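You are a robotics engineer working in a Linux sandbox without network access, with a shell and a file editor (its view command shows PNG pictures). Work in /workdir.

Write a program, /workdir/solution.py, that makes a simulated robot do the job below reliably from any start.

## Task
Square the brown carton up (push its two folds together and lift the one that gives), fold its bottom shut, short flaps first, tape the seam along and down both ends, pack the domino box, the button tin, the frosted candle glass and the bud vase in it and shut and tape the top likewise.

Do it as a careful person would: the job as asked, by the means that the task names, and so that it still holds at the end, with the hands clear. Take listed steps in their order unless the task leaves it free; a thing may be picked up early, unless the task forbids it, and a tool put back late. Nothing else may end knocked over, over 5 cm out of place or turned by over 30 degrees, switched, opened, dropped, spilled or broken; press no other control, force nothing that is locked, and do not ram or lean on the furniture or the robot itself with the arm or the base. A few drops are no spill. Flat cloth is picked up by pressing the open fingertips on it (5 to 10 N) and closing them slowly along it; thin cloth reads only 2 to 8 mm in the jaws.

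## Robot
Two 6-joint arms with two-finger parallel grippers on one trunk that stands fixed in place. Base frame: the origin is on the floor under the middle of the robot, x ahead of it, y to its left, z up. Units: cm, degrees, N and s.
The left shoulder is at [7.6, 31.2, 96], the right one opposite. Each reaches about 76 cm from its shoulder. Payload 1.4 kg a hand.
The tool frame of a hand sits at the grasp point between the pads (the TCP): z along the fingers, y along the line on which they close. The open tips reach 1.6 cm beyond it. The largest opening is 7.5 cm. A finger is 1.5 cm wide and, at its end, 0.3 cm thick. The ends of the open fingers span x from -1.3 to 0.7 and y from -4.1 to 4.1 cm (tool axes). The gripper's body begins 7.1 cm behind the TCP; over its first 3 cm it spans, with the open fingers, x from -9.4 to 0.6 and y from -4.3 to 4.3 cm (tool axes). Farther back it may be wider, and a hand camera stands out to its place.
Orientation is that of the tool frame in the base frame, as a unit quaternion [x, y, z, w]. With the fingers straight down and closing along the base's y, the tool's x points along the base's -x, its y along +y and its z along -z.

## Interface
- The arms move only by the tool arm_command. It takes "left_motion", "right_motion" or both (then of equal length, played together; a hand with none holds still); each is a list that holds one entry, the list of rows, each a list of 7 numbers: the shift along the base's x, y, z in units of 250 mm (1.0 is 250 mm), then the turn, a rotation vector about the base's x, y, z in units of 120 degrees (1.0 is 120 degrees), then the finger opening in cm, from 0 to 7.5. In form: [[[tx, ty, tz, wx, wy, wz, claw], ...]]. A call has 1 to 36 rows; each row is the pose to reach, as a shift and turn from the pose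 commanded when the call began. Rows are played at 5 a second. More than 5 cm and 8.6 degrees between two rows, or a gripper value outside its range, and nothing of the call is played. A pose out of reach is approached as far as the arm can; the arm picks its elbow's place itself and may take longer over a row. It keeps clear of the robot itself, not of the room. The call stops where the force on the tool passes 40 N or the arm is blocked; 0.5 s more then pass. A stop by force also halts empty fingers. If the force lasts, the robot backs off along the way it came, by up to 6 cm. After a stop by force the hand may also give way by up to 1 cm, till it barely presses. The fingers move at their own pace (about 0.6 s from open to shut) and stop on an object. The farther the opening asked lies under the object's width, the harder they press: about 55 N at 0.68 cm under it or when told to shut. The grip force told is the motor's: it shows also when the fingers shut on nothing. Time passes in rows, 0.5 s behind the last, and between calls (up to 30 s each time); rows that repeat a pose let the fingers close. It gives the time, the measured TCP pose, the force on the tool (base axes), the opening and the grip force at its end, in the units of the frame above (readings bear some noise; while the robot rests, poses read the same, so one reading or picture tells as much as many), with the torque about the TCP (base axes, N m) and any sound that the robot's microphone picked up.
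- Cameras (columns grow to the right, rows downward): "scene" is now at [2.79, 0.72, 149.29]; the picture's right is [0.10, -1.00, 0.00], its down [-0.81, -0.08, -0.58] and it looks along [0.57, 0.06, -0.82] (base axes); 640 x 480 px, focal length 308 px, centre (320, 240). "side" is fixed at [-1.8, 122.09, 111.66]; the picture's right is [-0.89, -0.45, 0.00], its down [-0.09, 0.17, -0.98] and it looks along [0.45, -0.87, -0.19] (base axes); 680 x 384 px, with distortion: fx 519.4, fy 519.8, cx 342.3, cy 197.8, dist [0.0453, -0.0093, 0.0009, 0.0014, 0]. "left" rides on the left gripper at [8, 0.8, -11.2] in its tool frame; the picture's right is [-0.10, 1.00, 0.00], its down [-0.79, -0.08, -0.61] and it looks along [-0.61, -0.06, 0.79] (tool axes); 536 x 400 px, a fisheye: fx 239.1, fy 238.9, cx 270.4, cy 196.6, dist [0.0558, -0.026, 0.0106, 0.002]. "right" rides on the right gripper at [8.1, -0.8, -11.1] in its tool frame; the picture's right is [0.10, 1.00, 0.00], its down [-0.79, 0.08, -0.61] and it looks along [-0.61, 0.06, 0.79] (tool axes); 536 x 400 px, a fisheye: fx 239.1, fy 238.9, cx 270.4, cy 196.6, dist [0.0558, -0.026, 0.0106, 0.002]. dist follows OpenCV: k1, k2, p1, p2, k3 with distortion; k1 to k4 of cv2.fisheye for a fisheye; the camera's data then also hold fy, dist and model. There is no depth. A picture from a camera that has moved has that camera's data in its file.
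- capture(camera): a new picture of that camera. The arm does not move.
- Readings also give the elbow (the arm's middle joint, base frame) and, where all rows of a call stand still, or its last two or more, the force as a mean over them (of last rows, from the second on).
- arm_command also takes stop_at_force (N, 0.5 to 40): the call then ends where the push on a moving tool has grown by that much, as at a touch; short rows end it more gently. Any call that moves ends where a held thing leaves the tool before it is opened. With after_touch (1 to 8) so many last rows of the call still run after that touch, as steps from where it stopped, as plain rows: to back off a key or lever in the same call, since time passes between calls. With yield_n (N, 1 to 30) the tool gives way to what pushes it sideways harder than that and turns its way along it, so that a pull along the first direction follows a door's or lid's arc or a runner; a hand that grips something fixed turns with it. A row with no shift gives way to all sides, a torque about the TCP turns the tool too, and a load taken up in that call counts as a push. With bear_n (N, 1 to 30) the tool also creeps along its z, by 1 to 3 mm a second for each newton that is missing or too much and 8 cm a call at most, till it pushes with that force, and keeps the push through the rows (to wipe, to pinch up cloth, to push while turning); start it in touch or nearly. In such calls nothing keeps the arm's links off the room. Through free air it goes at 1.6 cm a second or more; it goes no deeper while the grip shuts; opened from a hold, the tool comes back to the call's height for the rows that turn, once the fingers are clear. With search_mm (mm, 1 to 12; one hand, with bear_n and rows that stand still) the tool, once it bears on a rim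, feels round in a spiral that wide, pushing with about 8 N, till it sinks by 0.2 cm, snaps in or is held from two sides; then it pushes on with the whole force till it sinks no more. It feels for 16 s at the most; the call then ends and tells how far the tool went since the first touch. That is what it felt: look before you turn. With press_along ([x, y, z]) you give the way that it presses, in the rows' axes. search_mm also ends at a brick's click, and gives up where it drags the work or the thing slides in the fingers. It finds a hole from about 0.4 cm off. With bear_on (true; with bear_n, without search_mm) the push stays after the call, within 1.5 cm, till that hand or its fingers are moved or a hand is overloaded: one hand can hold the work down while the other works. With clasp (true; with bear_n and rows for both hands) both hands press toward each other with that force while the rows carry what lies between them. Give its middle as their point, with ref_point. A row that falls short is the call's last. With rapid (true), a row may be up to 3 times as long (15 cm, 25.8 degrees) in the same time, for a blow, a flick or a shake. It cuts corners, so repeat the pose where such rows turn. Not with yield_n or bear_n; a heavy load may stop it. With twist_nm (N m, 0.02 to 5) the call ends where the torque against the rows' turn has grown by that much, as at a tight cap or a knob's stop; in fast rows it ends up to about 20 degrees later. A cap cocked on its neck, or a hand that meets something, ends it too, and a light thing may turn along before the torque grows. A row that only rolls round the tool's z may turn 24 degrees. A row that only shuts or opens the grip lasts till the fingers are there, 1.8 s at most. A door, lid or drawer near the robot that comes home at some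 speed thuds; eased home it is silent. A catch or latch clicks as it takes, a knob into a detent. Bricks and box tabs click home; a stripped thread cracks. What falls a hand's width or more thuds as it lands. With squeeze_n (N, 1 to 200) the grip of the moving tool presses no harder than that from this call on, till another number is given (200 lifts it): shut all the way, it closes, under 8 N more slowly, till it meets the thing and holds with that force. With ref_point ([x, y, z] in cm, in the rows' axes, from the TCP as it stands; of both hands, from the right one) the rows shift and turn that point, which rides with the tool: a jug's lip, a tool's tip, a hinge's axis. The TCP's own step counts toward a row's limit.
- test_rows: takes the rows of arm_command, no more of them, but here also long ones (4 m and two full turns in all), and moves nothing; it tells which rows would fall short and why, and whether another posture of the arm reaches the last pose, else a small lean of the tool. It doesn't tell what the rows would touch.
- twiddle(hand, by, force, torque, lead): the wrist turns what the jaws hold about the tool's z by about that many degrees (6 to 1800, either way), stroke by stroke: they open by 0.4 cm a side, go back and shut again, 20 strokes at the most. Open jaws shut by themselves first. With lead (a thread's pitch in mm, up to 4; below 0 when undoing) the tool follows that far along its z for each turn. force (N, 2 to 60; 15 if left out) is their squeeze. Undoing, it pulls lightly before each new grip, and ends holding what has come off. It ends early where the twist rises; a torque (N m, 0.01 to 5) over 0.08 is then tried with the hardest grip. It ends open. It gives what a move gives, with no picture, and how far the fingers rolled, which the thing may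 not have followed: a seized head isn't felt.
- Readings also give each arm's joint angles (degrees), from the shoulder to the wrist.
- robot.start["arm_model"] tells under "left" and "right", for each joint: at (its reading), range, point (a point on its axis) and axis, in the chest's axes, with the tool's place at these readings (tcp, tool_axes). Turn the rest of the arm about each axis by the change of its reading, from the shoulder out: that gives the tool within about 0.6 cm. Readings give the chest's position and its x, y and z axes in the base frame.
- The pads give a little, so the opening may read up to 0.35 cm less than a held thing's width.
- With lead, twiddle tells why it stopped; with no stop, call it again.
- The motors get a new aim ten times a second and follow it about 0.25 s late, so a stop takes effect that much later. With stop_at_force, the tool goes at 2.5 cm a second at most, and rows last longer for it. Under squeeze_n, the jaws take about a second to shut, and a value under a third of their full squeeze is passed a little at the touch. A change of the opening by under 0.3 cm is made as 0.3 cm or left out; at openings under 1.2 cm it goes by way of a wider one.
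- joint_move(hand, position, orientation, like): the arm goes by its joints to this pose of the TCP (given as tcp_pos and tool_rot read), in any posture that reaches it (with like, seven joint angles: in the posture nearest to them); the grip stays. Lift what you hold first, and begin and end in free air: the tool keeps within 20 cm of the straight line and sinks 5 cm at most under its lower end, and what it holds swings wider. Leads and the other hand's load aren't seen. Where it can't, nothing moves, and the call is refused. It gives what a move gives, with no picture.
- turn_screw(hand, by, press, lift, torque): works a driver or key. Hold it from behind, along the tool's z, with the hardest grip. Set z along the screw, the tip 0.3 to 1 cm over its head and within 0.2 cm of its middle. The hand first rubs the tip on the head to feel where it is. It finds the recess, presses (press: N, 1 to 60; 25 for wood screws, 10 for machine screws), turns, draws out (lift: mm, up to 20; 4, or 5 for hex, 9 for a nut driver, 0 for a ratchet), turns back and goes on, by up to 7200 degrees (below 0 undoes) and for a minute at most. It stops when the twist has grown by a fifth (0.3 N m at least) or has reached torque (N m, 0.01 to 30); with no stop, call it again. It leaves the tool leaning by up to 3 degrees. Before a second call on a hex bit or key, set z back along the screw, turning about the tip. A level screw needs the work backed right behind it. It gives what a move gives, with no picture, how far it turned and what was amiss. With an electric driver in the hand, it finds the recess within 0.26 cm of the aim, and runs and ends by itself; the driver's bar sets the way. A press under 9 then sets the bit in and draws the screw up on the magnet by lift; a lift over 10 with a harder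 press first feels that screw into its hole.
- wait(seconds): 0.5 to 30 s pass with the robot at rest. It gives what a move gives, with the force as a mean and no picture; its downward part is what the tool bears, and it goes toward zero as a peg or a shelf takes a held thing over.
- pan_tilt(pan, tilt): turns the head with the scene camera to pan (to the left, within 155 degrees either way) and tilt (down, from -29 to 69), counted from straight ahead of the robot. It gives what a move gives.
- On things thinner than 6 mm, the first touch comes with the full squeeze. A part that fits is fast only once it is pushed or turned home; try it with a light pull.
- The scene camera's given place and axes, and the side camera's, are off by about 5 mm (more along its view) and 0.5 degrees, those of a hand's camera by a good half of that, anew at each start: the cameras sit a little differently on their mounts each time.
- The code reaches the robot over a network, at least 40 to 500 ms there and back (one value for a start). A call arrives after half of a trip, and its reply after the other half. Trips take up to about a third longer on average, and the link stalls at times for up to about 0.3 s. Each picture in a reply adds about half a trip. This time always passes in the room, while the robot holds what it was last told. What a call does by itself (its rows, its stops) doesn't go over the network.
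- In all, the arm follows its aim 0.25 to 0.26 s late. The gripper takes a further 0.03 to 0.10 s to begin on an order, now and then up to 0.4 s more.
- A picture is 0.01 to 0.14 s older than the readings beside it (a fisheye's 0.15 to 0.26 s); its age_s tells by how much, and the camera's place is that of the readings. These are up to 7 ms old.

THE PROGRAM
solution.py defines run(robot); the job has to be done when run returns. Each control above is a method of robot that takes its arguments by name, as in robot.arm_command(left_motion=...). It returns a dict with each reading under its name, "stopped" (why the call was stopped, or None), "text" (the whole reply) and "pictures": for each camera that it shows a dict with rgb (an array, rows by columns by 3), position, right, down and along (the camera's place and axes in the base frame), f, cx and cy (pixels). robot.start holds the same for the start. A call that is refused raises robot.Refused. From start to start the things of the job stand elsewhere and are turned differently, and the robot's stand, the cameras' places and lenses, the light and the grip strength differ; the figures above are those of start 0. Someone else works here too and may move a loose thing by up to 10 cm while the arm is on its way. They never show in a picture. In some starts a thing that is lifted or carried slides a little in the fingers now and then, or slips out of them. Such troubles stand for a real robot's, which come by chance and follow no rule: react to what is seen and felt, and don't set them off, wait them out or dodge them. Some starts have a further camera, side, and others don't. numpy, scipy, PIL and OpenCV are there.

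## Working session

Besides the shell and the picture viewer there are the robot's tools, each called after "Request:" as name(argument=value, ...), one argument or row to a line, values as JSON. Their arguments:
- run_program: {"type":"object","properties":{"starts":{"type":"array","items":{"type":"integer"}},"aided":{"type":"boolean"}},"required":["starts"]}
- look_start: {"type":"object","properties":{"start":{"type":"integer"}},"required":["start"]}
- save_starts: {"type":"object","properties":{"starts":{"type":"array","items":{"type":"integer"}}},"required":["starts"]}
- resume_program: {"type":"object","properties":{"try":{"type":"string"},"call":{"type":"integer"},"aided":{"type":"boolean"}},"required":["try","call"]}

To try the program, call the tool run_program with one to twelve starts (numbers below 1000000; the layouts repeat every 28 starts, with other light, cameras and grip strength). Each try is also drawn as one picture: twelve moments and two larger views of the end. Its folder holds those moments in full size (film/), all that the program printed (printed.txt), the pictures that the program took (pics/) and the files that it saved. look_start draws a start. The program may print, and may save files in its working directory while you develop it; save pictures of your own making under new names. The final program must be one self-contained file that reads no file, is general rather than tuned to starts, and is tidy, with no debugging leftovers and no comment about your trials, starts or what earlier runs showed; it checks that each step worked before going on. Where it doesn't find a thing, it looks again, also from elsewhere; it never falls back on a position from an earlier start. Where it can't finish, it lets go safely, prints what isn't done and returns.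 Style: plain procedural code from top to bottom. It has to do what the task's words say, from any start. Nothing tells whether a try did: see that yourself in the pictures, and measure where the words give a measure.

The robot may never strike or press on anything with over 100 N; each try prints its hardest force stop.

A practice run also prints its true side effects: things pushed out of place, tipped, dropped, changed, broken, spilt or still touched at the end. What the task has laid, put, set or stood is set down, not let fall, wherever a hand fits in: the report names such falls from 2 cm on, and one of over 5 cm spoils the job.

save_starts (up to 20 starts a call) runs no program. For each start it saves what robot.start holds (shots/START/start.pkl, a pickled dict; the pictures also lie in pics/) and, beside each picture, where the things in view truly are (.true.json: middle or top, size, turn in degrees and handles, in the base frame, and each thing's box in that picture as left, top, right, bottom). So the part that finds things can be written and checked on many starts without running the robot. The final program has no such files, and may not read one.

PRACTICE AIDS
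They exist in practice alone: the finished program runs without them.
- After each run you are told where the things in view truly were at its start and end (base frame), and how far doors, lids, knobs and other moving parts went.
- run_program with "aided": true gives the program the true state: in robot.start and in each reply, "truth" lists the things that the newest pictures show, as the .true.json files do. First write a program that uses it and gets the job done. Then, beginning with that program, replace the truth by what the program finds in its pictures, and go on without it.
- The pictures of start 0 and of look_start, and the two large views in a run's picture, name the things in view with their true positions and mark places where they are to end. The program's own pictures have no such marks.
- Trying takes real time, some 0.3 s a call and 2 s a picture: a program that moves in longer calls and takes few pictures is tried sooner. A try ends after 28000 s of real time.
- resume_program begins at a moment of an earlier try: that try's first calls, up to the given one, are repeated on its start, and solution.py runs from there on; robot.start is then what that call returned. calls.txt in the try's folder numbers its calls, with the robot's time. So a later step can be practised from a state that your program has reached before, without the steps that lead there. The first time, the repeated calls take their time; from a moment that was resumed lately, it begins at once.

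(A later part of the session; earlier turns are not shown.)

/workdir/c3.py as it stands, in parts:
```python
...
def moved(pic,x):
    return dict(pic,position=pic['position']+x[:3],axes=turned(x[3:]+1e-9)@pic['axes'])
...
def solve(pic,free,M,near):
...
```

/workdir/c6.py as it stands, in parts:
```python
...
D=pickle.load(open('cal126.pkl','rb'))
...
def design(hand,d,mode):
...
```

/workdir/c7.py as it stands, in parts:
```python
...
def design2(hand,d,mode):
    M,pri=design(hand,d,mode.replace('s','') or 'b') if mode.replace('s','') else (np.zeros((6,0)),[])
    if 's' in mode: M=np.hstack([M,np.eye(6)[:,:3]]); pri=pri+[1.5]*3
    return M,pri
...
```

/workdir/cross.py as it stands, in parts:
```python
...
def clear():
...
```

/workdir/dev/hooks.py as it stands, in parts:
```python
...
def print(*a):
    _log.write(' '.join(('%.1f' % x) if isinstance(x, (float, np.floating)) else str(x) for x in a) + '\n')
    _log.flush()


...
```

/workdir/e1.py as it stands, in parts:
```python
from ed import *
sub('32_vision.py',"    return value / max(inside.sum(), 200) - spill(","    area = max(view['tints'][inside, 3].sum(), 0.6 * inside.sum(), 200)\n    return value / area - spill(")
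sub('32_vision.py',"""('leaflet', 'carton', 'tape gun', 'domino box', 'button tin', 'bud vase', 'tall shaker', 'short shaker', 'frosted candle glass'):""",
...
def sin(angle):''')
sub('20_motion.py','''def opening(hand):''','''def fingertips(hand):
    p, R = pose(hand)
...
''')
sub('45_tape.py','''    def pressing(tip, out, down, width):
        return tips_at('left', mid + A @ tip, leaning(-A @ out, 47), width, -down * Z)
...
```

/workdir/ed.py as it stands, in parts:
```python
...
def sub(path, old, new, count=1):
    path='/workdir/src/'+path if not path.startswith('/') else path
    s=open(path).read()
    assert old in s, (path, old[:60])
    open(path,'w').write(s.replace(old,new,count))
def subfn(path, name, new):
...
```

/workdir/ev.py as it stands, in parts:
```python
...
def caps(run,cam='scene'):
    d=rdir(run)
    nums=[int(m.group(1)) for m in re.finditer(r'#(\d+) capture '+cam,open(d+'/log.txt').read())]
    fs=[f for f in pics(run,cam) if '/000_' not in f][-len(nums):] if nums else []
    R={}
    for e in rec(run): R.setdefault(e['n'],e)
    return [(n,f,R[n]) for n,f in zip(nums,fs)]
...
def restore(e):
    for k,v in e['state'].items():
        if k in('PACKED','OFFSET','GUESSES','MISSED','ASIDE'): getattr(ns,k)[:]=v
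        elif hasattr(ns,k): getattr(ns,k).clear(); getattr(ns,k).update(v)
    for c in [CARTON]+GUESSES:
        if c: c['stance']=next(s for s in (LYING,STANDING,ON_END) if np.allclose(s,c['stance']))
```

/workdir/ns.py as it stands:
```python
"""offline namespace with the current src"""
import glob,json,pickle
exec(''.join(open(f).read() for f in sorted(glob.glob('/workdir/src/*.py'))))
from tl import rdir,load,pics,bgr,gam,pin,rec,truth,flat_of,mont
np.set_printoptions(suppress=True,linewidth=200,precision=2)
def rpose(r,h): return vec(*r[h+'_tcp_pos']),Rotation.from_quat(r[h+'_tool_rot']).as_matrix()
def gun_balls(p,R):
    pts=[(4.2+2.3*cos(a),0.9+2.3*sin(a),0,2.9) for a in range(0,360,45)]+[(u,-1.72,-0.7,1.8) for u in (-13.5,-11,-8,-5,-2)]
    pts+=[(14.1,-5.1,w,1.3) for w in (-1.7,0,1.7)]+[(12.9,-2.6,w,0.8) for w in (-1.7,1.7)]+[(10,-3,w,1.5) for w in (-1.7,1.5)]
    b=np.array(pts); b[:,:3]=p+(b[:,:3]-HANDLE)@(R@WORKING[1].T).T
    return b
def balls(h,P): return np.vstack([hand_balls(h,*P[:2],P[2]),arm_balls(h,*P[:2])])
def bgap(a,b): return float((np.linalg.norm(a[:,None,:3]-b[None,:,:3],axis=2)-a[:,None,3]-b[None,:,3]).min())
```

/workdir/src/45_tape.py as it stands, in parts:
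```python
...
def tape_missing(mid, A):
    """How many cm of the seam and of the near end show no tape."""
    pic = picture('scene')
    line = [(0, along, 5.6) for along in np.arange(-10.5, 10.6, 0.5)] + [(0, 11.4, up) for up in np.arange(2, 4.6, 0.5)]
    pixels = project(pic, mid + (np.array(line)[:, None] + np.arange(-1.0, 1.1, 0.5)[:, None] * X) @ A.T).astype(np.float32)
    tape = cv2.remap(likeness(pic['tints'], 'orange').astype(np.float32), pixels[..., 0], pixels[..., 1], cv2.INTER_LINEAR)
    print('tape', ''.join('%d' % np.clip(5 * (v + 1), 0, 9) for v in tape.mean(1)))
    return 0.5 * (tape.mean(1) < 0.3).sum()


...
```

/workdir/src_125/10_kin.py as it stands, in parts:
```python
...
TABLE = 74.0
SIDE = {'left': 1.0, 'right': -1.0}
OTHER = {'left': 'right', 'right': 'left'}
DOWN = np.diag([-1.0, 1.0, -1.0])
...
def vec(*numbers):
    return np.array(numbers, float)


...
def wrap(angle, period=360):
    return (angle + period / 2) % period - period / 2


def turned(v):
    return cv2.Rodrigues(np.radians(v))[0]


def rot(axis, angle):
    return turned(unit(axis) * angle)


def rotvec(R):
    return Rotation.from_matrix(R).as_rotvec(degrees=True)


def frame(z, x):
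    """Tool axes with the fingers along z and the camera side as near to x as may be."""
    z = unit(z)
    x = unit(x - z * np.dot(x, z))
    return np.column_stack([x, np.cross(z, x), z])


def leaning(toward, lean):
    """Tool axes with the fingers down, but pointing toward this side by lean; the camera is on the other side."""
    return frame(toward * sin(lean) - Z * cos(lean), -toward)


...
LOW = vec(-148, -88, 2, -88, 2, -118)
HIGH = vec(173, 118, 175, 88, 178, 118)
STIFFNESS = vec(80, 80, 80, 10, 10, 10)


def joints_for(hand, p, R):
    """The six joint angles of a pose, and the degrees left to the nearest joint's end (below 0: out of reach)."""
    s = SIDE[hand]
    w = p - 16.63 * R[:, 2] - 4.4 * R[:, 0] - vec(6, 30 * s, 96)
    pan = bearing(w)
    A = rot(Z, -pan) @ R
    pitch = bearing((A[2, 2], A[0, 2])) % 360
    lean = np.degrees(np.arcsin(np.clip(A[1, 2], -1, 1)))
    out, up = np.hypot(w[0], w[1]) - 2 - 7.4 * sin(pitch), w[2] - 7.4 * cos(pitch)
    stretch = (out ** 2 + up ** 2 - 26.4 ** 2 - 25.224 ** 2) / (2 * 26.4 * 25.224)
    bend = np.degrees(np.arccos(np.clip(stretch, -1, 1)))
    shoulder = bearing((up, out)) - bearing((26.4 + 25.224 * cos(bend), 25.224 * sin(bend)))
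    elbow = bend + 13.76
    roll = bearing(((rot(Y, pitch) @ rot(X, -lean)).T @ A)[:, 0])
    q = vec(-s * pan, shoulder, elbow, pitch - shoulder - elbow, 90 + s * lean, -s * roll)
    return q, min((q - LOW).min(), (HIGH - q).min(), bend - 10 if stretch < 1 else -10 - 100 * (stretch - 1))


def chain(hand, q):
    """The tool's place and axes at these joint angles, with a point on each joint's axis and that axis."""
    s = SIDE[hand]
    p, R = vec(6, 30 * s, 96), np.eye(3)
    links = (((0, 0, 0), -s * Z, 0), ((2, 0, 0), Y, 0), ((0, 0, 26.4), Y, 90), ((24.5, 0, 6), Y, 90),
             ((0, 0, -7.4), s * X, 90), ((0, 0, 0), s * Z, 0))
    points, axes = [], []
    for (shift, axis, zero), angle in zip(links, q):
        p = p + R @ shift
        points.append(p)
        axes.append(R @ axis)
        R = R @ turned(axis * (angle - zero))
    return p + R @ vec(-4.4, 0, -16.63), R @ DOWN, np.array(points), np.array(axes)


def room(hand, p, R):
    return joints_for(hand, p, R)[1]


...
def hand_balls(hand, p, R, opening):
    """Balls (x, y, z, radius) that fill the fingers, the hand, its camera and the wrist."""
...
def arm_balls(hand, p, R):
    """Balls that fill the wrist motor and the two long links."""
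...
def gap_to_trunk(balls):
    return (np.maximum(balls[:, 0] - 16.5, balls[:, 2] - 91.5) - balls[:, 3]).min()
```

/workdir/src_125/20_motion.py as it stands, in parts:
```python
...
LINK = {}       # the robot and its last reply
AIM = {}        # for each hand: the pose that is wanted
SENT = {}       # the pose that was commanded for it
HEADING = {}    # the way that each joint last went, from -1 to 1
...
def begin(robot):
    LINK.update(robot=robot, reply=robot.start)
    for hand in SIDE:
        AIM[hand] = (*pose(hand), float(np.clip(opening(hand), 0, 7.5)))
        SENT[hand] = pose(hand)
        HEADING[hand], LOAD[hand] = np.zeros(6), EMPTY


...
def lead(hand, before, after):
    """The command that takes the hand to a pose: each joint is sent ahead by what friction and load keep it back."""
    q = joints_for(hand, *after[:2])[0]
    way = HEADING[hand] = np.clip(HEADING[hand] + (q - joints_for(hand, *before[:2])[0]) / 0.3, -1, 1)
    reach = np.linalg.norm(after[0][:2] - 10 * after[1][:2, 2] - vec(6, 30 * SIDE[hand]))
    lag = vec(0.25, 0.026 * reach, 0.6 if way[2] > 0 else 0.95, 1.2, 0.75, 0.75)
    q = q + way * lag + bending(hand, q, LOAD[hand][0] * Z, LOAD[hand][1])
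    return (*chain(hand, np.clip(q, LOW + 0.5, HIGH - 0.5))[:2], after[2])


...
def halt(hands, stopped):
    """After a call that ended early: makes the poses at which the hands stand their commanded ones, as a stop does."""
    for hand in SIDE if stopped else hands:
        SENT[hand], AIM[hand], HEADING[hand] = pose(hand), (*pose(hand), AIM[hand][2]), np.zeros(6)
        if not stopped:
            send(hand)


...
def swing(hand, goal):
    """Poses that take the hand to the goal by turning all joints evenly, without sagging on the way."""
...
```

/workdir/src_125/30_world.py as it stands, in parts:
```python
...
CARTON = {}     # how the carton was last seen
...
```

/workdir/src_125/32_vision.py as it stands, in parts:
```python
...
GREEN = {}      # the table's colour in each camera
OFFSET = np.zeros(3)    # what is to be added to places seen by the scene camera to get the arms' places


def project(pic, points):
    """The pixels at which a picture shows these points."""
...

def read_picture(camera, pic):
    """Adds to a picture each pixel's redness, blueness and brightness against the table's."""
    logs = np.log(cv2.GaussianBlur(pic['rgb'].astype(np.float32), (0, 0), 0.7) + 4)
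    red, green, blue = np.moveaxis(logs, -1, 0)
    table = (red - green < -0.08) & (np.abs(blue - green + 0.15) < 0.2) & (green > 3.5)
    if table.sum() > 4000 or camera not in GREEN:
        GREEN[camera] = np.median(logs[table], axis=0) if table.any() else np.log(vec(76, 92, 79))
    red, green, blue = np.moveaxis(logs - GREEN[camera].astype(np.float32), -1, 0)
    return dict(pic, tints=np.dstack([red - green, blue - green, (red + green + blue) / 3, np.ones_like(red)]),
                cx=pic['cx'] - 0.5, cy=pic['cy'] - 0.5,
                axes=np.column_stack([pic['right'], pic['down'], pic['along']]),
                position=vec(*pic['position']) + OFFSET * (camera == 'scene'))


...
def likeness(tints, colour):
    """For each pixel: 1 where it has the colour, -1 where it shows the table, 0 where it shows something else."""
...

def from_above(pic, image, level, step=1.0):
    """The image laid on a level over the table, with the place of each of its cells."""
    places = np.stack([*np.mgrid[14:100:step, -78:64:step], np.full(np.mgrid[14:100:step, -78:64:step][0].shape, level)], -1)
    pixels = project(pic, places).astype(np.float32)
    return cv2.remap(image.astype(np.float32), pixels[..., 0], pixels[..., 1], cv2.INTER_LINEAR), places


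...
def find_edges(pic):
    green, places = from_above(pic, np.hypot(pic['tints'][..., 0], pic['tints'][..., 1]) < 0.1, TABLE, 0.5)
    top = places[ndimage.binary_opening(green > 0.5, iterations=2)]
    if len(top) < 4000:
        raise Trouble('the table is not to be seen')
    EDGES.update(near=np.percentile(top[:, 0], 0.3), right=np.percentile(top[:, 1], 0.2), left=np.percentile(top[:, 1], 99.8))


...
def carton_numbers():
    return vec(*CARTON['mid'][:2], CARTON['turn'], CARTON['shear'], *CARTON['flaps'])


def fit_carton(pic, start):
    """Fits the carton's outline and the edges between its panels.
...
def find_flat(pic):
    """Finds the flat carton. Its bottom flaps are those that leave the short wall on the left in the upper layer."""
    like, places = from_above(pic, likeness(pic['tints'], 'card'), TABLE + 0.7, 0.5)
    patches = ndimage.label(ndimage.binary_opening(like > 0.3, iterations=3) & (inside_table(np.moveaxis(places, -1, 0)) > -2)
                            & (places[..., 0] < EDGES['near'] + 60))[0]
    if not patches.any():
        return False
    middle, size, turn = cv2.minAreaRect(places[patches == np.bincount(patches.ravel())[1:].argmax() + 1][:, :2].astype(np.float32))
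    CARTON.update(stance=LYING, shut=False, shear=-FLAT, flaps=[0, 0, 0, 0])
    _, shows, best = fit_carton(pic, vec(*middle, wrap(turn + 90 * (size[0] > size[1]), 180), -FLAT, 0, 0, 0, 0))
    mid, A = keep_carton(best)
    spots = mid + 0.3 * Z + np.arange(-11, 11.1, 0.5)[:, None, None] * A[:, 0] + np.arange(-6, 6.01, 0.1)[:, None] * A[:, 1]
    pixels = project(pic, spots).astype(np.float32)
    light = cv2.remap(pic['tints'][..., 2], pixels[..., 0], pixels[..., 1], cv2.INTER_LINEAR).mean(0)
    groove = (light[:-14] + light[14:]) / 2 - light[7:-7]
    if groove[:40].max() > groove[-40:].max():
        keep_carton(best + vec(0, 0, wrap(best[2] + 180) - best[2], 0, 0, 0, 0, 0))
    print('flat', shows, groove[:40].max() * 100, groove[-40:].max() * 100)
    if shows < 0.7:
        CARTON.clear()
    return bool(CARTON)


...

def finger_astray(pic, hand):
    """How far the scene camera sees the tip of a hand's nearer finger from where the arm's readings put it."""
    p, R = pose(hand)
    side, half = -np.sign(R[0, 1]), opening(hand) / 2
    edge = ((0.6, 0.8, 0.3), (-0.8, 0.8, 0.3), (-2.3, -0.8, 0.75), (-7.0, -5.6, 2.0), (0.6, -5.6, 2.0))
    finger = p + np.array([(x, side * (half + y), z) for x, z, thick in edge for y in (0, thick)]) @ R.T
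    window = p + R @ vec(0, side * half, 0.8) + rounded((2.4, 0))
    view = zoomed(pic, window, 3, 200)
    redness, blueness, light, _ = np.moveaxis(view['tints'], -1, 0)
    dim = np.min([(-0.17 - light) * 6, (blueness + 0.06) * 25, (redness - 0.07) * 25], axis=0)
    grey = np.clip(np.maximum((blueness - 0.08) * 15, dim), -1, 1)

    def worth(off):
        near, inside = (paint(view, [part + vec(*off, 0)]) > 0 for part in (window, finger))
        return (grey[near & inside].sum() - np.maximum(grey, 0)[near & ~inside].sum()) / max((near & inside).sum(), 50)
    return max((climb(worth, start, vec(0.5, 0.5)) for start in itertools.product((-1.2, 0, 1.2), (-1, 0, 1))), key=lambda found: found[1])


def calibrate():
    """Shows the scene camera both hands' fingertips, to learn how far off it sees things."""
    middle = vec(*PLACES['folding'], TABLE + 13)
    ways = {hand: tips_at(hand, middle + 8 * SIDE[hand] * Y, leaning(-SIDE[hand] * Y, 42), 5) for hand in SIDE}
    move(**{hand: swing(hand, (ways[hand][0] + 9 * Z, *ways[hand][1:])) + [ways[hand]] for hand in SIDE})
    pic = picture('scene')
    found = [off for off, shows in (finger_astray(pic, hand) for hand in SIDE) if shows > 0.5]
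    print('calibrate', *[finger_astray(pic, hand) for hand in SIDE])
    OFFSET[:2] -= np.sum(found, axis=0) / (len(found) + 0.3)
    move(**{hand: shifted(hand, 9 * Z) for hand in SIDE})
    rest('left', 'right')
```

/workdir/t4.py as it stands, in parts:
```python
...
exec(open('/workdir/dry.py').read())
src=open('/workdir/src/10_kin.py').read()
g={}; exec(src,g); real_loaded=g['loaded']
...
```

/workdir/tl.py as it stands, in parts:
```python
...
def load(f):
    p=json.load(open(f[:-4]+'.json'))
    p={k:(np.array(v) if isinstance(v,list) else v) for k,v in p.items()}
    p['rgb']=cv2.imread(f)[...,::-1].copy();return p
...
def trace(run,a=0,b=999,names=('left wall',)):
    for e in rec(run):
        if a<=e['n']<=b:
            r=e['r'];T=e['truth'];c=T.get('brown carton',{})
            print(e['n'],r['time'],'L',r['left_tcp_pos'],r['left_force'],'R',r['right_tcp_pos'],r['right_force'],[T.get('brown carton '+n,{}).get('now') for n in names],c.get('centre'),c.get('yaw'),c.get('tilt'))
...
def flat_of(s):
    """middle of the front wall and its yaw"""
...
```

```bash
cd /workdir && cp -r src src_126 && cat > e_tmp.py <<'EOF'
from ed import *
sub('10_kin.py','''STIFFNESS = vec(80, 80, 80, 10, 10, 10)
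''','''STIFFNESS = vec(80, 80, 80, 10, 10, 10)
# How far the readings are off: the joints' zeros, the arm's root, and the camera's shift and turn on its mount.
FLAWS = {name: np.zeros(15) for name in ('left', 'right', 'scene')}
FLAWLESS = np.zeros(15)
''')
sub('10_kin.py','''def joints_for(hand, p, R):
    """The six joint angles of a pose, and the degrees left to the nearest joint's end (below 0: out of reach)."""
    s = SIDE[hand]
    w = p - 16.63 * R[:, 2] - 4.4 * R[:, 0] - vec(6, 30 * s, 96)
''','''def joints_for(hand, p, R):
    """The six joint readings of a pose, and the degrees left to the nearest joint's end (below 0: out of reach)."""
    s, flaws = SIDE[hand], FLAWS[hand]
    w = p - 16.63 * R[:, 2] - 4.4 * R[:, 0] - vec(6, 30 * s, 96) - flaws[6:9]
''')
sub('10_kin.py','''90 + s * lean, -s * roll)
''','''90 + s * lean, -s * roll) - flaws[:6]
''')
sub('10_kin.py','''def chain(hand, q):
    """The tool's place and axes at these joint angles, with a point on each joint's axis and that axis."""
    s = SIDE[hand]
    p, R = vec(6, 30 * s, 96), np.eye(3)
''','''def chain(hand, q, flaws=None):
    """The tool's place and axes at these joint readings, with a point on each joint's axis and that axis."""
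    s, flaws = SIDE[hand], FLAWS[hand] if flaws is None else flaws
    p, R = vec(6, 30 * s, 96) + flaws[6:9], np.eye(3)
''')
sub('10_kin.py','in zip(links, q):','in zip(links, q + flaws[:6]):')
sub('20_motion.py',"SENT = {}       # the pose that was commanded for it","SENT = {}       # the pose that was commanded for it, as the robot reckons it")
sub('20_motion.py','''        SENT[hand] = pose(hand)
''','''        SENT[hand] = pose_as_read(hand)
''')
subfn('20_motion.py','pose','''
def pose_as_read(hand):
    reply = LINK['reply']
    return vec(*reply[hand + '_tcp_pos']), Rotation.from_quat(reply[hand + '_tool_rot']).as_matrix()


def joints(hand):
    return np.delete(LINK['reply'][hand + '_joint angles'], 2)


def pose(hand):
    return chain(hand, joints(hand))[:2]
''')
sub('20_motion.py',"np.clip(q, LOW + 0.5, HIGH - 0.5))[:2]","np.clip(q, LOW + 0.5, HIGH - 0.5), FLAWLESS)[:2]")
sub('20_motion.py',"HEADING[hand] = pose(hand), (*pose","HEADING[hand] = pose_as_read(hand), (*pose")
sub('32_vision.py',"OFFSET = np.zeros(3)    # what is to be added to places seen by the scene camera to get the arms' places\n","")
subfn('32_vision.py','read_picture','''
def righted(pic, flaws):
    """A picture with the place and axes that its camera truly has, given these flaws."""
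    position, axes = pic['as read']
    if pic['camera'] in SIDE:
        (p, R), (q, Q) = (chain(pic['camera'], pic['joints'], known)[:2] for known in (FLAWLESS, flaws))
        position, axes = q + Q @ R.T @ (position - p), Q @ R.T @ axes
    return dict(pic, position=position + axes @ flaws[9:12], axes=axes @ turned(flaws[12:]))


def read_picture(camera, pic):
    """Adds to a picture each pixel's redness, blueness and brightness against the table's."""
    logs = np.log(cv2.GaussianBlur(pic['rgb'].astype(np.float32), (0, 0), 0.7) + 4)
    red, green, blue = np.moveaxis(logs, -1, 0)
    table = (red - green < -0.08) & (np.abs(blue - green + 0.15) < 0.2) & (green > 3.5)
    if table.sum() > 4000 or camera not in GREEN:
        GREEN[camera] = np.median(logs[table], axis=0) if table.any() else np.log(vec(76, 92, 79))
    red, green, blue = np.moveaxis(logs - GREEN[camera].astype(np.float32), -1, 0)
    pic = dict(pic, tints=np.dstack([red - green, blue - green, (red + green + blue) / 3, np.ones_like(red)]),
               cx=pic['cx'] - 0.5, cy=pic['cy'] - 0.5, camera=camera, joints=joints(camera) if camera in SIDE else None)
    pic['as read'] = vec(*pic['position']), np.column_stack([pic['right'], pic['down'], pic['along']])
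    return righted(pic, FLAWS[camera])
''')
sub('32_vision.py','''def from_above(pic, image, level, step=1.0):''','''def sample(image, pixels):
    return cv2.remap(image.astype(np.float32), pixels.astype(np.float32), None, cv2.INTER_LINEAR)


def from_above(pic, image, level, step=1.0):''')
sub('32_vision.py','''    pixels = project(pic, places).astype(np.float32)
    return cv2.remap(image.astype(np.float32), pixels[..., 0], pixels[..., 1], cv2.INTER_LINEAR), places
''','''    return sample(image, project(pic, places)), places
''')
sub('32_vision.py','''    pixels = project(pic, spots).astype(np.float32)
    light = cv2.remap(pic['tints'][..., 2], pixels[..., 0], pixels[..., 1], cv2.INTER_LINEAR).mean(0)
''','''    light = sample(pic['tints'][..., 2], project(pic, spots)).mean(0)
''')
sub('45_tape.py','''    pixels = project(pic, mid + (np.array(line)[:, None] + np.arange(-1.0, 1.1, 0.5)[:, None] * X) @ A.T).astype(np.float32)
    tape = cv2.remap(likeness(pic['tints'], 'orange').astype(np.float32), pixels[..., 0], pixels[..., 1], cv2.INTER_LINEAR)
''','''    spots = mid + (np.array(line)[:, None] + np.arange(-1.0, 1.1, 0.5)[:, None] * X) @ A.T
    tape = sample(likeness(pic['tints'], 'orange'), project(pic, spots))
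''')
subfn('32_vision.py','finger_astray','')
subfn('32_vision.py','calibrate','')
open('src/33_calib.py','w').write('''

# ---------------------------------------------------------------- learning how far the readings are off

# How large the flaws of an arm and of the scene camera usually are.
ARM_FLAWS = vec(0.6, 0.8, 0.8, 3.5, 1.5, 2.5, 1.5, 0.6, 0.6, 0.25, 0.25, 0.25, 0.25, 0.25, 0.25)
SCENE_FLAWS = vec(0, 0, 0, 0, 0, 0, 0, 0, 0, 0.4, 0.4, 0.2, 0.4, 0.4, 0.3)


def flat_outline(pic, place, reach):
    """Finds the flat carton's outline in a picture, within reach pixels of where it is expected.

    Gives points in the carton's axes, the pixel at which each one shows, and the way out from the card there."""
    out = np.repeat([X, -X, Y, -Y], 20, axis=0)
    points = (out + np.cross(Z, out) * np.tile(np.linspace(-0.94, 0.94, 20), 4)[:, None]) * vec(12.68, 18.5, 0)
    mid, A = vec(*place[:2], TABLE), rot(Z, place[2])
    averted = (((pic['position'] - mid) @ A - points) * out).sum(1) < 0
    points[:, 2] = averted * (1.2 - 0.03 * np.maximum(points[:, 1] - 3.5, 0))
    at, beside = (project(pic, mid + spots @ A.T) for spots in (points, points + 0.2 * np.cross(Z, out)))
    normal = (beside - at)[:, ::-1] * vec(-1, 1) / np.maximum(np.linalg.norm(beside - at, axis=1), 1e-6)[:, None]
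    steps = np.arange(-reach - 6, reach + 6, 0.25)
    card = sample(likeness(pic['tints'], 'card'), at[:, None] + steps[:, None] * normal[:, None])
    edge = -ndimage.gaussian_filter1d(np.minimum(2 * card + 1, 1), 6, order=1)
    edge *= (ndimage.maximum_filter1d(card, 41, origin=20) > 0.6) & (np.abs(steps) < reach)
    found = edge.max(1) > 0.09
    pixels = at + (steps[edge.argmax(1)] - 0.4)[:, None] * normal
    return points[found], pixels[found], normal[found]


def fit_flaws(pics):
    """Finds the flaws with which all these pictures show the flat carton in one place. Gives the pixels left over."""
    usual = np.concatenate([ARM_FLAWS, ARM_FLAWS, SCENE_FLAWS, vec(2, 2, 2)])

    def spread(numbers):
        *flaws, off = np.split(numbers * usual, (15, 30, 45))
        return dict(zip(FLAWS, flaws)), carton_numbers()[:3] + off

    def misses(numbers):
        flaws, (x, y, turn) = spread(numbers)
        each = [((project(righted(pic, flaws[pic['camera']]), vec(x, y, TABLE) + points @ rot(Z, turn).T) - pixels) * normal).sum(1)
                for pic, (points, pixels, normal) in zip(pics, outlines)]
        return np.concatenate(each)

    def costs(numbers):
        miss = misses(numbers)
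        return np.concatenate([0.4 * miss / (1 + (4 * miss / reach) ** 2) ** 0.35, numbers])
    numbers = np.zeros(len(usual))
    for reach in (45, 20, 8, 4):
        flaws, place = spread(numbers)
        outlines = [flat_outline(righted(pic, flaws[pic['camera']]), place, reach) for pic in pics]
        numbers = optimize.least_squares(costs, numbers, max_nfev=8).x
    return spread(numbers)[0], np.abs(misses(numbers))
''')
EOF
python e_tmp.py; sed -i "s/'OFFSET',//" ev.py; cat > c10.py <<'EOF'
from c7 import *
import time,sys
thf,sh=pickle.load(open('cal126fit.pkl','rb'))
def rp(cam,f,e):
    LINK['reply']=e['r']; return read_picture(cam,load(f))
def test_poses(s): return [(vec(42,20*s,80),DOWN),(vec(45,5*s,90),leaning(-s*Y,42)),(vec(45,5*s,90),leaning(-s*Y,62)),(vec(62,20*s,78),leaning(X,45)),(vec(45,-2*s,91),frame(rot(Z,-35*s)@X,Z))]
def ref(run,hand,p,R):
    t=thf[run,hand]; q=joints_for(hand,p,R)[0]
    G=design(hand,dict(q=q,cam=p,heading=np.zeros(6)),'g')[0]@sh[6:12]
    p2,R2=chain(hand,q+t[:6])[:2]; return q,p2+t[12:15]+G[:3],turned(G[3:])@R2
if __name__=='__main__':
  for run in ('126_start47','126_start43','126_start54','126_start37'):
    for sl in (slice(0,30,1),slice(0,30,4),slice(1,30,4)):
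        n,f,e=caps(run)[0]; GREEN.clear(); CARTON.clear(); sc=rp('scene',f,e); find_edges(sc); find_flat(sc)
        pics=[sc]+[rp(h,f,e) for h in SIDE for n,f,e in caps(run,h)[sl]]
        t=time.time(); fl,miss=fit_flaws(pics); t=time.time()-t
        sc2=righted(sc,fl['scene']); m=fit_carton(sc2,carton_numbers())[2]; c,yaw=flat_of(int(run[9:])%28); tr=c+rot(Z,yaw)@vec(7.5,0,0)
        dm=vec(*(m[:2]-tr[:2]),0)
        print(run,len(pics),'t %.0f'%t,len(miss),'miss %.2f'%np.median(miss),'carton err',dm[:2],'%.1f'%wrap(m[2]-yaw-90,180),'scene',fl['scene'][9:])
        for h in SIDE:
            o=[]
            for P in test_poses(SIDE[h]):
                q,p,R=ref(run,h,*P); p2,R2=chain(h,q,fl[h])[:2]; o.append((p2-dm-p).round(1))
            print('    ',h[0],*o,rotvec(R2@R.T).round(1))
EOF
./py c10.py
```

```text
flat 0.9306527792109517 0.50307214 21.534895
126_start47 61 t 21 3994 miss 0.64 carton err [0.19 0.25] 0.8 scene [ 0.27 -0.03 -0.06  0.1   0.51  0.02]
     l [-0.2 -0.3 -0.4] [-0.  -0.4 -0.4] [ 0.  -0.4 -0.4] [ 0.  -0.3 -0.3] [ 0.1 -0.5 -0.5] [-0.1 -0.2  0.4]
     r [-0.2 -0.1 -0.1] [-0.2 -0.1 -0.2] [-0.2 -0.1 -0.1] [-0.  0. -0.] [-0.2 -0.2  0. ] [ 0.2 -0.3  0.2]
flat 0.9306527792109517 0.50307214 21.534895
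126_start47 17 t 7 1153 miss 0.56 carton err [0.19 0.38] 0.2 scene [ 0.23 -0.03 -0.06  0.1   0.44  0.02]
     l [-0.  -0.5 -0.3] [ 0.  -0.5 -0.3] [ 0.2 -0.5 -0.4] [ 0.2 -0.3 -0.3] [ 0.4 -0.8 -0.7] [ 0.2 -0.4  0.5]
     r [-0.1 -0.3 -0.2] [-0.1 -0.3 -0.1] [-0.1 -0.3 -0.1] [ 0.1 -0.3 -0. ] [-0.2 -0.3  0. ] [ 0.2 -0.6  0.1]
flat 0.9306527792109517 0.50307214 21.534895
126_start47 17 t 7 1123 miss 0.56 carton err [0.19 0.06] 0.8 scene [ 0.28 -0.03 -0.06  0.1   0.52  0.02]
     l [-0.  -0.4 -0.4] [-0.  -0.4 -0.4] [ 0.1 -0.4 -0.5] [ 0.2 -0.4 -0.3] [ 0.3 -0.6 -0.7] [-0.3 -0.3  0.5]
     r [-0.3  0.3  0. ] [-0.2  0.3 -0. ] [-0.3  0.3 -0. ] [-0.2  0.4  0.1] [-0.4  0.1  0.3] [ 0.1 -0.1  0.1]
flat 0.9512956004393728 0.3845483 19.843575
126_start43 61 t 21 3632 miss 0.59 carton err [0.44 0.12] 0.0 scene [-0.01 -0.04  0.03  0.04 -0.04 -0.  ]
     l [-0.2 -0.  -0.1] [ 0.  -0.1 -0.2] [ 0.1 -0.1 -0.2] [-0.   0.  -0.2] [ 0.1 -0.1 -0.1] [ 0.  -0.1  0.5]
     r [-0.1  0.2 -0.2] [-0.1  0.2 -0.2] [-0.2  0.2 -0.2] [ 0.1  0.3 -0. ] [-0.2  0.   0.1] [ 0.3 -0.3  0.5]
flat 0.9512956004393728 0.3845483 19.843575
126_start43 17 t 6 1012 miss 0.53 carton err [0.44 0.19] 0.0 scene [-0.02 -0.04  0.03  0.04 -0.05  0.01]
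     l [-0.2 -0.1 -0. ] [-0.1 -0.1 -0. ] [-0.  -0.1 -0. ] [-0.  0.  0.] [ 0.1 -0.2 -0.1] [ 0.1 -0.3  0.5]
     r [-0.   0.1 -0.1] [-0.1  0.1 -0. ] [-0.1  0.1 -0. ] [0.2 0.3 0.1] [-0.2 -0.1  0.2] [ 0.4 -0.4  0.5]
flat 0.9512956004393728 0.3845483 19.843575
126_start43 17 t 7 1065 miss 0.55 carton err [0.44 0.12] 0.0 scene [-0.   -0.04  0.04  0.04 -0.03  0.01]
     l [-0.2  0.1 -0.1] [-0.1  0.  -0.1] [-0.1  0.  -0.1] [-0.1  0.1  0. ] [-0.1  0.1  0. ] [-0.3 -0.3  0.5]
     r [-0.1  0.1 -0.1] [-0.2  0.1 -0.1] [-0.2  0.1 -0.1] [0.1 0.3 0. ] [-0.3 -0.1  0.2] [ 0.5 -0.2  0.6]
flat 0.9951880352837699 0.7546693 16.62631
126_start54 61 t 20 3285 miss 0.64 carton err [-0.53  0.12] -0.1 scene [ 0.08  0.18  0.04 -0.29  0.06  0.02]
     l [-0.  -0.2 -0.1] [ 0.1 -0.3 -0.2] [ 0.1 -0.3 -0.2] [ 0.1 -0.3 -0.1] [ 0.1 -0.3 -0.2] [ 0.1 -0.   0.2]
     r [ 0.   0.1 -0.2] [ 0.   0.1 -0.2] [ 0.1  0.1 -0.2] [ 0.2  0.1 -0.1] [ 0.1  0.1 -0.2] [ 0.3 -0.2 -0. ]
flat 0.9951880352837699 0.7546693 16.62631
126_start54 17 t 6 919 miss 0.52 carton err [-0.53  0.12] -0.1 scene [ 0.05  0.19  0.04 -0.3   0.01  0.02]
     l [-0.1 -0.2  0.1] [-0.1 -0.3 -0. ] [-0.  -0.3 -0. ] [ 0.1 -0.4  0.1] [ 0.1 -0.3 -0. ] [-0.1  0.   0.1]
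     r [ 0.2  0.1 -0.1] [ 0.1  0.1 -0. ] [ 0.2  0.1 -0. ] [ 0.4  0.1 -0. ] [ 0.3  0.2 -0.2] [ 0.2 -0.4  0.2]
flat 0.9951880352837699 0.7546693 16.62631
126_start54 17 t 6 949 miss 0.64 carton err [-0.53  0.12] -0.1 scene [ 0.09  0.18  0.04 -0.3   0.08  0.02]
     l [ 0.  -0.2  0.1] [ 0.  -0.2  0.1] [ 0.  -0.2  0.1] [ 0.2 -0.3  0.3] [ 0.1 -0.1  0.3] [-0.4 -0.1  0.3]
     r [ 0.   0.1 -0.1] [ 0.   0.2 -0.1] [ 0.1  0.2 -0.1] [ 0.2  0.2 -0. ] [ 0.1  0.2 -0.1] [ 0.3 -0.1  0. ]
flat 0.9984710812568665 0.478822 26.00227
126_start37 61 t 22 3970 miss 0.64 carton err [-0.64 -0.11] -0.4 scene [-0.03  0.1   0.04 -0.16 -0.12  0.  ]
     l [-0.2  0.  -0.2] [-0.1 -0.  -0.2] [-0.  -0.  -0.2] [-0.1  0.1 -0.2] [-0.  -0.  -0.2] [ 0.1 -0.3  0.3]
     r [-0.   0.2 -0.2] [-0.   0.2 -0.2] [-0.   0.2 -0.2] [ 0.2  0.3 -0.1] [-0.   0.2 -0.1] [ 0.2 -0.3  0.2]
flat 0.9984710812568665 0.478822 26.00227
126_start37 17 t 6 1107 miss 0.50 carton err [-0.64 -0.11] -0.2 scene [-0.04  0.08  0.05 -0.14 -0.12  0.01]
     l [-0.3  0.1  0. ] [-0.2  0.1  0.1] [-0.1  0.1  0.1] [-0.1  0.2  0.1] [-0.  -0.1 -0.1] [ 0.3 -0.7  0.3]
     r [ 0.1  0.1 -0.2] [ 0.   0.1 -0.1] [ 0.   0.1 -0.1] [ 0.2  0.2 -0. ] [ 0.   0.1 -0.1] [ 0.2 -0.5  0.2]
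flat 0.9984710812568665 0.478822 26.00227
126_start37 17 t 6 1135 miss 0.56 carton err [-0.64 -0.17] -0.2 scene [-0.03  0.09  0.05 -0.15 -0.09  0.03]
     l [-0.3  0.2 -0. ] [-0.2  0.1 -0. ] [-0.1  0.1 -0. ] [-0.1  0.3  0.1] [-0.1  0.1  0. ] [-0.  -0.6  0.6]
     r [-0.1  0.2 -0. ] [-0.1  0.3 -0.1] [-0.1  0.3 -0. ] [0.  0.3 0. ] [-0.2  0.1  0.2] [ 0.2 -0.2  0.2]
```

```bash
cd /workdir && cat > c11.py <<'EOF'
from c7 import *
from c10 import test_poses
FL=[]
for s in range(28):
    c,yaw=flat_of(s); FL.append((c+rot(Z,yaw)@vec(7.5,0,0),yaw+90))
print(np.array([[*c[:2],y] for c,y in FL]).round(0).T)
hand='right'; C=caps('126_start47',hand); raws=[load(f) for _,f,_ in C]
med=np.percentile([r['rgb'].mean(2) for r in raws],80,axis=0); free=(~ndimage.binary_dilation(med<0.55*np.median(med),iterations=8)).astype(np.float32)
d0=D['126_start47',hand,C[0][0]]; offp=d0['R'].T@(d0['cam']-d0['p']); offR=d0['R'].T@d0['axes']
out=np.repeat([X,-X,Y,-Y],20,axis=0); pts=(out+np.cross(Z,out)*np.tile(np.linspace(-.94,.94,20),4)[:,None])*vec(12.68,18.5,0)
def info(p,R,place):
    pic=dict(d0['pic'],position=p+R@offp,axes=R@offR); A=rot(Z,place[1]); Q=vec(*place[0][:2],74.6)+pts@A.T
    at=project(pic,Q); t=project(pic,Q+0.2*np.cross(Z,out)@A.T)-at; nr=t[:,::-1]*vec(-1,1)/np.linalg.norm(t,axis=1)[:,None]
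    ok=(sample(free,at[None])[0]>0.9)&(((Q-pic['position'])@pic['axes'][:,2])>0.4*np.linalg.norm(Q-pic['position'],axis=1))
    if ok.sum()<30: return np.zeros((15,15)),ok.sum()
    J=np.array([((project(moved(pic,1e-3*e),Q)-at)*nr).sum(1)/1e-3 for e in np.eye(6)]).T[ok]
    side=np.repeat(np.eye(4),20,axis=0)[ok]; cm=(((project(pic,Q+0.1*out@A.T)-at)*nr).sum(1))[ok]
    S=np.eye(ok.sum())*0.8**2+(side*cm[:,None])@(side*cm[:,None]).T+side@side.T*0.3**2+J@np.diag([.07]*3+[.12]*3)**2@J.T
    M=design2(hand,dict(q=joints_for(hand,p,R)[0],cam=pic['position']),'bms')[0]
    return M.T@J.T@np.linalg.solve(S,J@M),ok.sum()
places=[FL[i] for i in(1,19,14,9,6)]
rng=np.random.default_rng(0); cand=[]
while len(cand)<900:
    v=(rng.integers(14,28)*2,rng.integers(-20,6)*2,rng.integers(45,54)*2,rng.integers(-8,13)*15,rng.integers(0,9)*10,rng.integers(-4,5)*15)
    p=vec(*v[:3]); R=leaning(rot(Z,v[3])@X,v[4])@rot(Z,v[5])
    if room(hand,p,R)<14: continue
    b=np.vstack([hand_balls(hand,p,R,7.5),arm_balls(hand,p,R)])
    if (b[:,2]-b[:,3]).min()<88 or gap_to_trunk(b[:-17])<4 or (b[:,0]+b[:,3]).max()>60 or (b[:,1]-b[:,3]).min()<-58 or (b[:,1]+b[:,3]).max()>20: continue
    if np.linalg.norm(b[:,:2]-vec(3,0),axis=1).min()<16: continue
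    I=[info(p,R,pl) for pl in places]
    if min(n for _,n in I)>35: cand.append((v,np.array([i for i,_ in I])))
pri=np.diag(1/vec(.6,.8,.8,3.5,1.5,2.5,.25,.25,.25,.25,.25,.25,1.5,.6,.6)**2)
T=[]
for p,R in test_poses(-1):
    M=design2(hand,dict(q=joints_for(hand,p,R)[0],cam=p),'bms')[0]; M[:,6:12]=0; T.append(M[:3])
T=np.vstack(T)
def score(I): return np.sqrt(np.mean([np.trace(T@np.linalg.solve(pri+i,T.T))/len(T) for i in I]))
sel=[]
for k in range(12):
    tot=sum(cand[j][1] for j in sel); j=min(range(len(cand)),key=lambda j:score(tot+cand[j][1])); sel.append(j); print(cand[j][0],'%.3f'%score(tot+cand[j][1]))
sel=sel[:8]
for it in range(2):
    for k in range(8):
        tot=sum(cand[j][1] for i,j in enumerate(sel) if i!=k); sel[k]=min((j for j in range(len(cand)) if j not in sel or j==sel[k]),key=lambda j:score(tot+cand[j][1]))
print([tuple(int(a) for a in cand[j][0]) for j in sel],score(sum(cand[j][1] for j in sel)),'random',np.mean([score(sum(cand[j][1] for j in rng.integers(0,900,8))) for _ in range(20)]))
EOF
time ./py c11.py
```

```text
[[ 49.  33.  45.  34.  33.  43.  47.  48.  48.  45.  48.  44.  49.  48.  53.  40.  40.  34.  44.  50.  50.  35.  34.  36.  40.  51.  42.  48.]
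 [ -4.  -3.  -7.  -2. -12.  -6. -12.  -9.  -8.  -2. -12.  -2. -13. -14.  -3.  -2.  -2.  -2.  -2. -12. -21.  -2. -10. -10.  -9. -11.  -4.  -3.]
 [-19.  -4.  -4.   0.  24.  26.   8.  -5.  26.   8. -15.   0.  14. -11. 100.   0.   0.   0.   0.   0.   9.   6. -24. -22.  -2.  10.  17.  32.]]
(np.int64(40), np.int64(-4), np.int64(90), np.int64(30), np.int64(20), np.int64(15)) 0.336
(np.int64(54), np.int64(-32), np.int64(94), np.int64(45), np.int64(70), np.int64(-60)) 0.227
(np.int64(46), np.int64(-8), np.int64(90), np.int64(180), np.int64(0), np.int64(45)) 0.164
(np.int64(32), np.int64(-18), np.int64(94), np.int64(90), np.int64(70), np.int64(60)) 0.134
(np.int64(46), np.int64(-18), np.int64(94), np.int64(60), np.int64(80), np.int64(-45)) 0.113
(np.int64(32), np.int64(-20), np.int64(96), np.int64(-45), np.int64(60), np.int64(-60)) 0.101
(np.int64(30), np.int64(-34), np.int64(104), np.int64(15), np.int64(80), np.int64(-60)) 0.093
(np.int64(42), np.int64(-8), np.int64(90), np.int64(-45), np.int64(0), np.int64(0)) 0.086
(np.int64(32), np.int64(-18), np.int64(94), np.int64(90), np.int64(70), np.int64(60)) 0.081
(np.int64(46), np.int64(-18), np.int64(94), np.int64(60), np.int64(80), np.int64(-45)) 0.077
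(np.int64(46), np.int64(-8), np.int64(90), np.int64(180), np.int64(0), np.int64(45)) 0.072
(np.int64(42), np.int64(-8), np.int64(90), np.int64(-45), np.int64(0), np.int64(0)) 0.070
[(36, -40, 90, 30, 0, 30), (46, -18, 92, 45, 70, -45), (46, -8, 90, 180, 0, 45), (32, -18, 94, 90, 70, 60), (46, -18, 94, 60, 80, -45), (32, -20, 96, -45, 60, -60), (30, -34, 104, 15, 80, -60), (42, -8, 90, -45, 0, 0)] 0.08365749105593882 random 0.15668168411788816
real	0m14.288s
user	0m13.767s
sys	0m0.274s
```

```bash
cd /workdir && cat > c12.py <<'EOF'
from ev import *
V=[(36, -40, 90, 30, 0, 30), (46, -18, 92, 45, 70, -45), (46, -8, 90, 180, 0, 45), (32, -18, 94, 90, 70, 60), (46, -18, 94, 60, 80, -45), (32, -20, 96, -45, 60, -60), (30, -34, 104, 15, 80, -60), (42, -8, 90, -45, 0, 0)]
V=[(x,-y-2,z,t,l,r) for x,y,z,t,l,r in V]
def P(h,v):
    s=SIDE[h]; x,y,z,t,l,r=v; return vec(x,s*y-2,z),leaning(rot(Z,-s*t)@X,l)@rot(Z,-s*r),7.5
restp=lambda h:(vec(30,42*SIDE[h],106),leaning(X,20),7.5)
Q=[joints_for('right',*P('right',v)[:2])[0] for v in V]; q0=joints_for('right',*restp('right')[:2])[0]
w=vec(2,2,2,1,1,1)
best=min(itertools.permutations(range(8)),key=lambda o:sum(np.abs((a-b)*w).max() for a,b in zip([q0]+[Q[i] for i in o],[Q[i] for i in o]+[q0])))
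V=[V[i] for i in best]; print(V)
for h in SIDE:
    AIM[h]=restp(h)
    for g in [P(h,v) for v in V]+[restp(h)]:
        lo=99;tr=99;xm=0;ym=0;rm=99;hd=99;oth=99
        for wp in swing(h,g):
            b=balls(h,wp); lo=min(lo,(b[:,2]-b[:,3]).min()); tr=min(tr,gap_to_trunk(b[:-17])); xm=max(xm,(b[:,0]+b[:,3]).max()); ym=max(ym,(SIDE[h]*b[:,1]+b[:,3]).max()); rm=min(rm,room(h,*wp[:2])); oth=min(oth,bgap(b,balls(OTHER[h],restp(OTHER[h]))))
        AIM[h]=g; print(h,joints_for(h,*g[:2])[0].round(0),'low %.0f trunk %.0f x %.0f y %.0f room %.0f other %.0f'%(lo,tr,xm,ym,rm,oth))
EOF
./py c12.py
```

```text
[(30, 32, 104, 15, 80, -60), (46, 16, 94, 60, 80, -45), (46, 16, 92, 45, 70, -45), (32, 18, 96, -45, 60, -60), (42, 6, 90, -45, 0, 0), (36, 38, 90, 30, 0, 30), (46, 6, 90, 180, 0, 45), (32, 16, 94, 90, 70, 60)]
left [ -3. -76. 161.  15.  72. -63.] low 92 trunk 8 x 36 y 46 room 12 other 48
left [  7.  11. 145. -50.  39. -58.] low 89 trunk 9 x 50 y 42 room 16 other 47
left [ 16.   6. 145. -39.  63. -56.] low 88 trunk 13 x 50 y 34 room 30 other 45
left [ 54.  18. 103.  73. 149.  47.] low 89 trunk 5 x 49 y 34 room 15 other 28
left [30. 43. 63. 74. 90. 75.] low 89 trunk 6 x 56 y 33 room 10 other 30
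left [-10.  19. 101.  60.  90. -10.] low 89 trunk 9 x 58 y 42 room 16 other 38
left [ 38.  49.  54.  77.  90. -97.] low 89 trunk 12 x 58 y 39 room 11 other 31
left [  2.  12. 123.  40.  20. -24.] low 89 trunk 7 x 55 y 34 room 13 other 36
left [-28.  -6.  91.  77.  81. -27.] low 92 trunk 8 x 48 y 50 room 11 other 47
right [-31. -70. 160.  14.  45. -70.] low 92 trunk 8 x 36 y 48 room 15 other 44
right [ -0.  10. 145. -45.  31. -62.] low 89 trunk 9 x 50 y 46 room 17 other 45
right [  8.   4. 147. -37.  56. -59.] low 88 trunk 13 x 50 y 34 room 28 other 48
right [ 49.  10. 114.  63. 150.  38.] low 89 trunk 5 x 49 y 34 room 25 other 32
right [26. 38. 72. 70. 90. 71.] low 89 trunk 6 x 56 y 34 room 17 other 34
right [-16.  21.  98.  61.  90. -16.] low 89 trunk 9 x 58 y 46 room 19 other 41
right [  34.   41.   66.   72.   90. -101.] low 89 trunk 12 x 58 y 43 room 16 other 36
right [ -6.  17. 116.  62.  21. -46.] low 89 trunk 7 x 55 y 38 room 13 other 42
right [-28.  -6.  91.  77.  81. -27.] low 92 trunk 7 x 48 y 50 room 11 other 50
```

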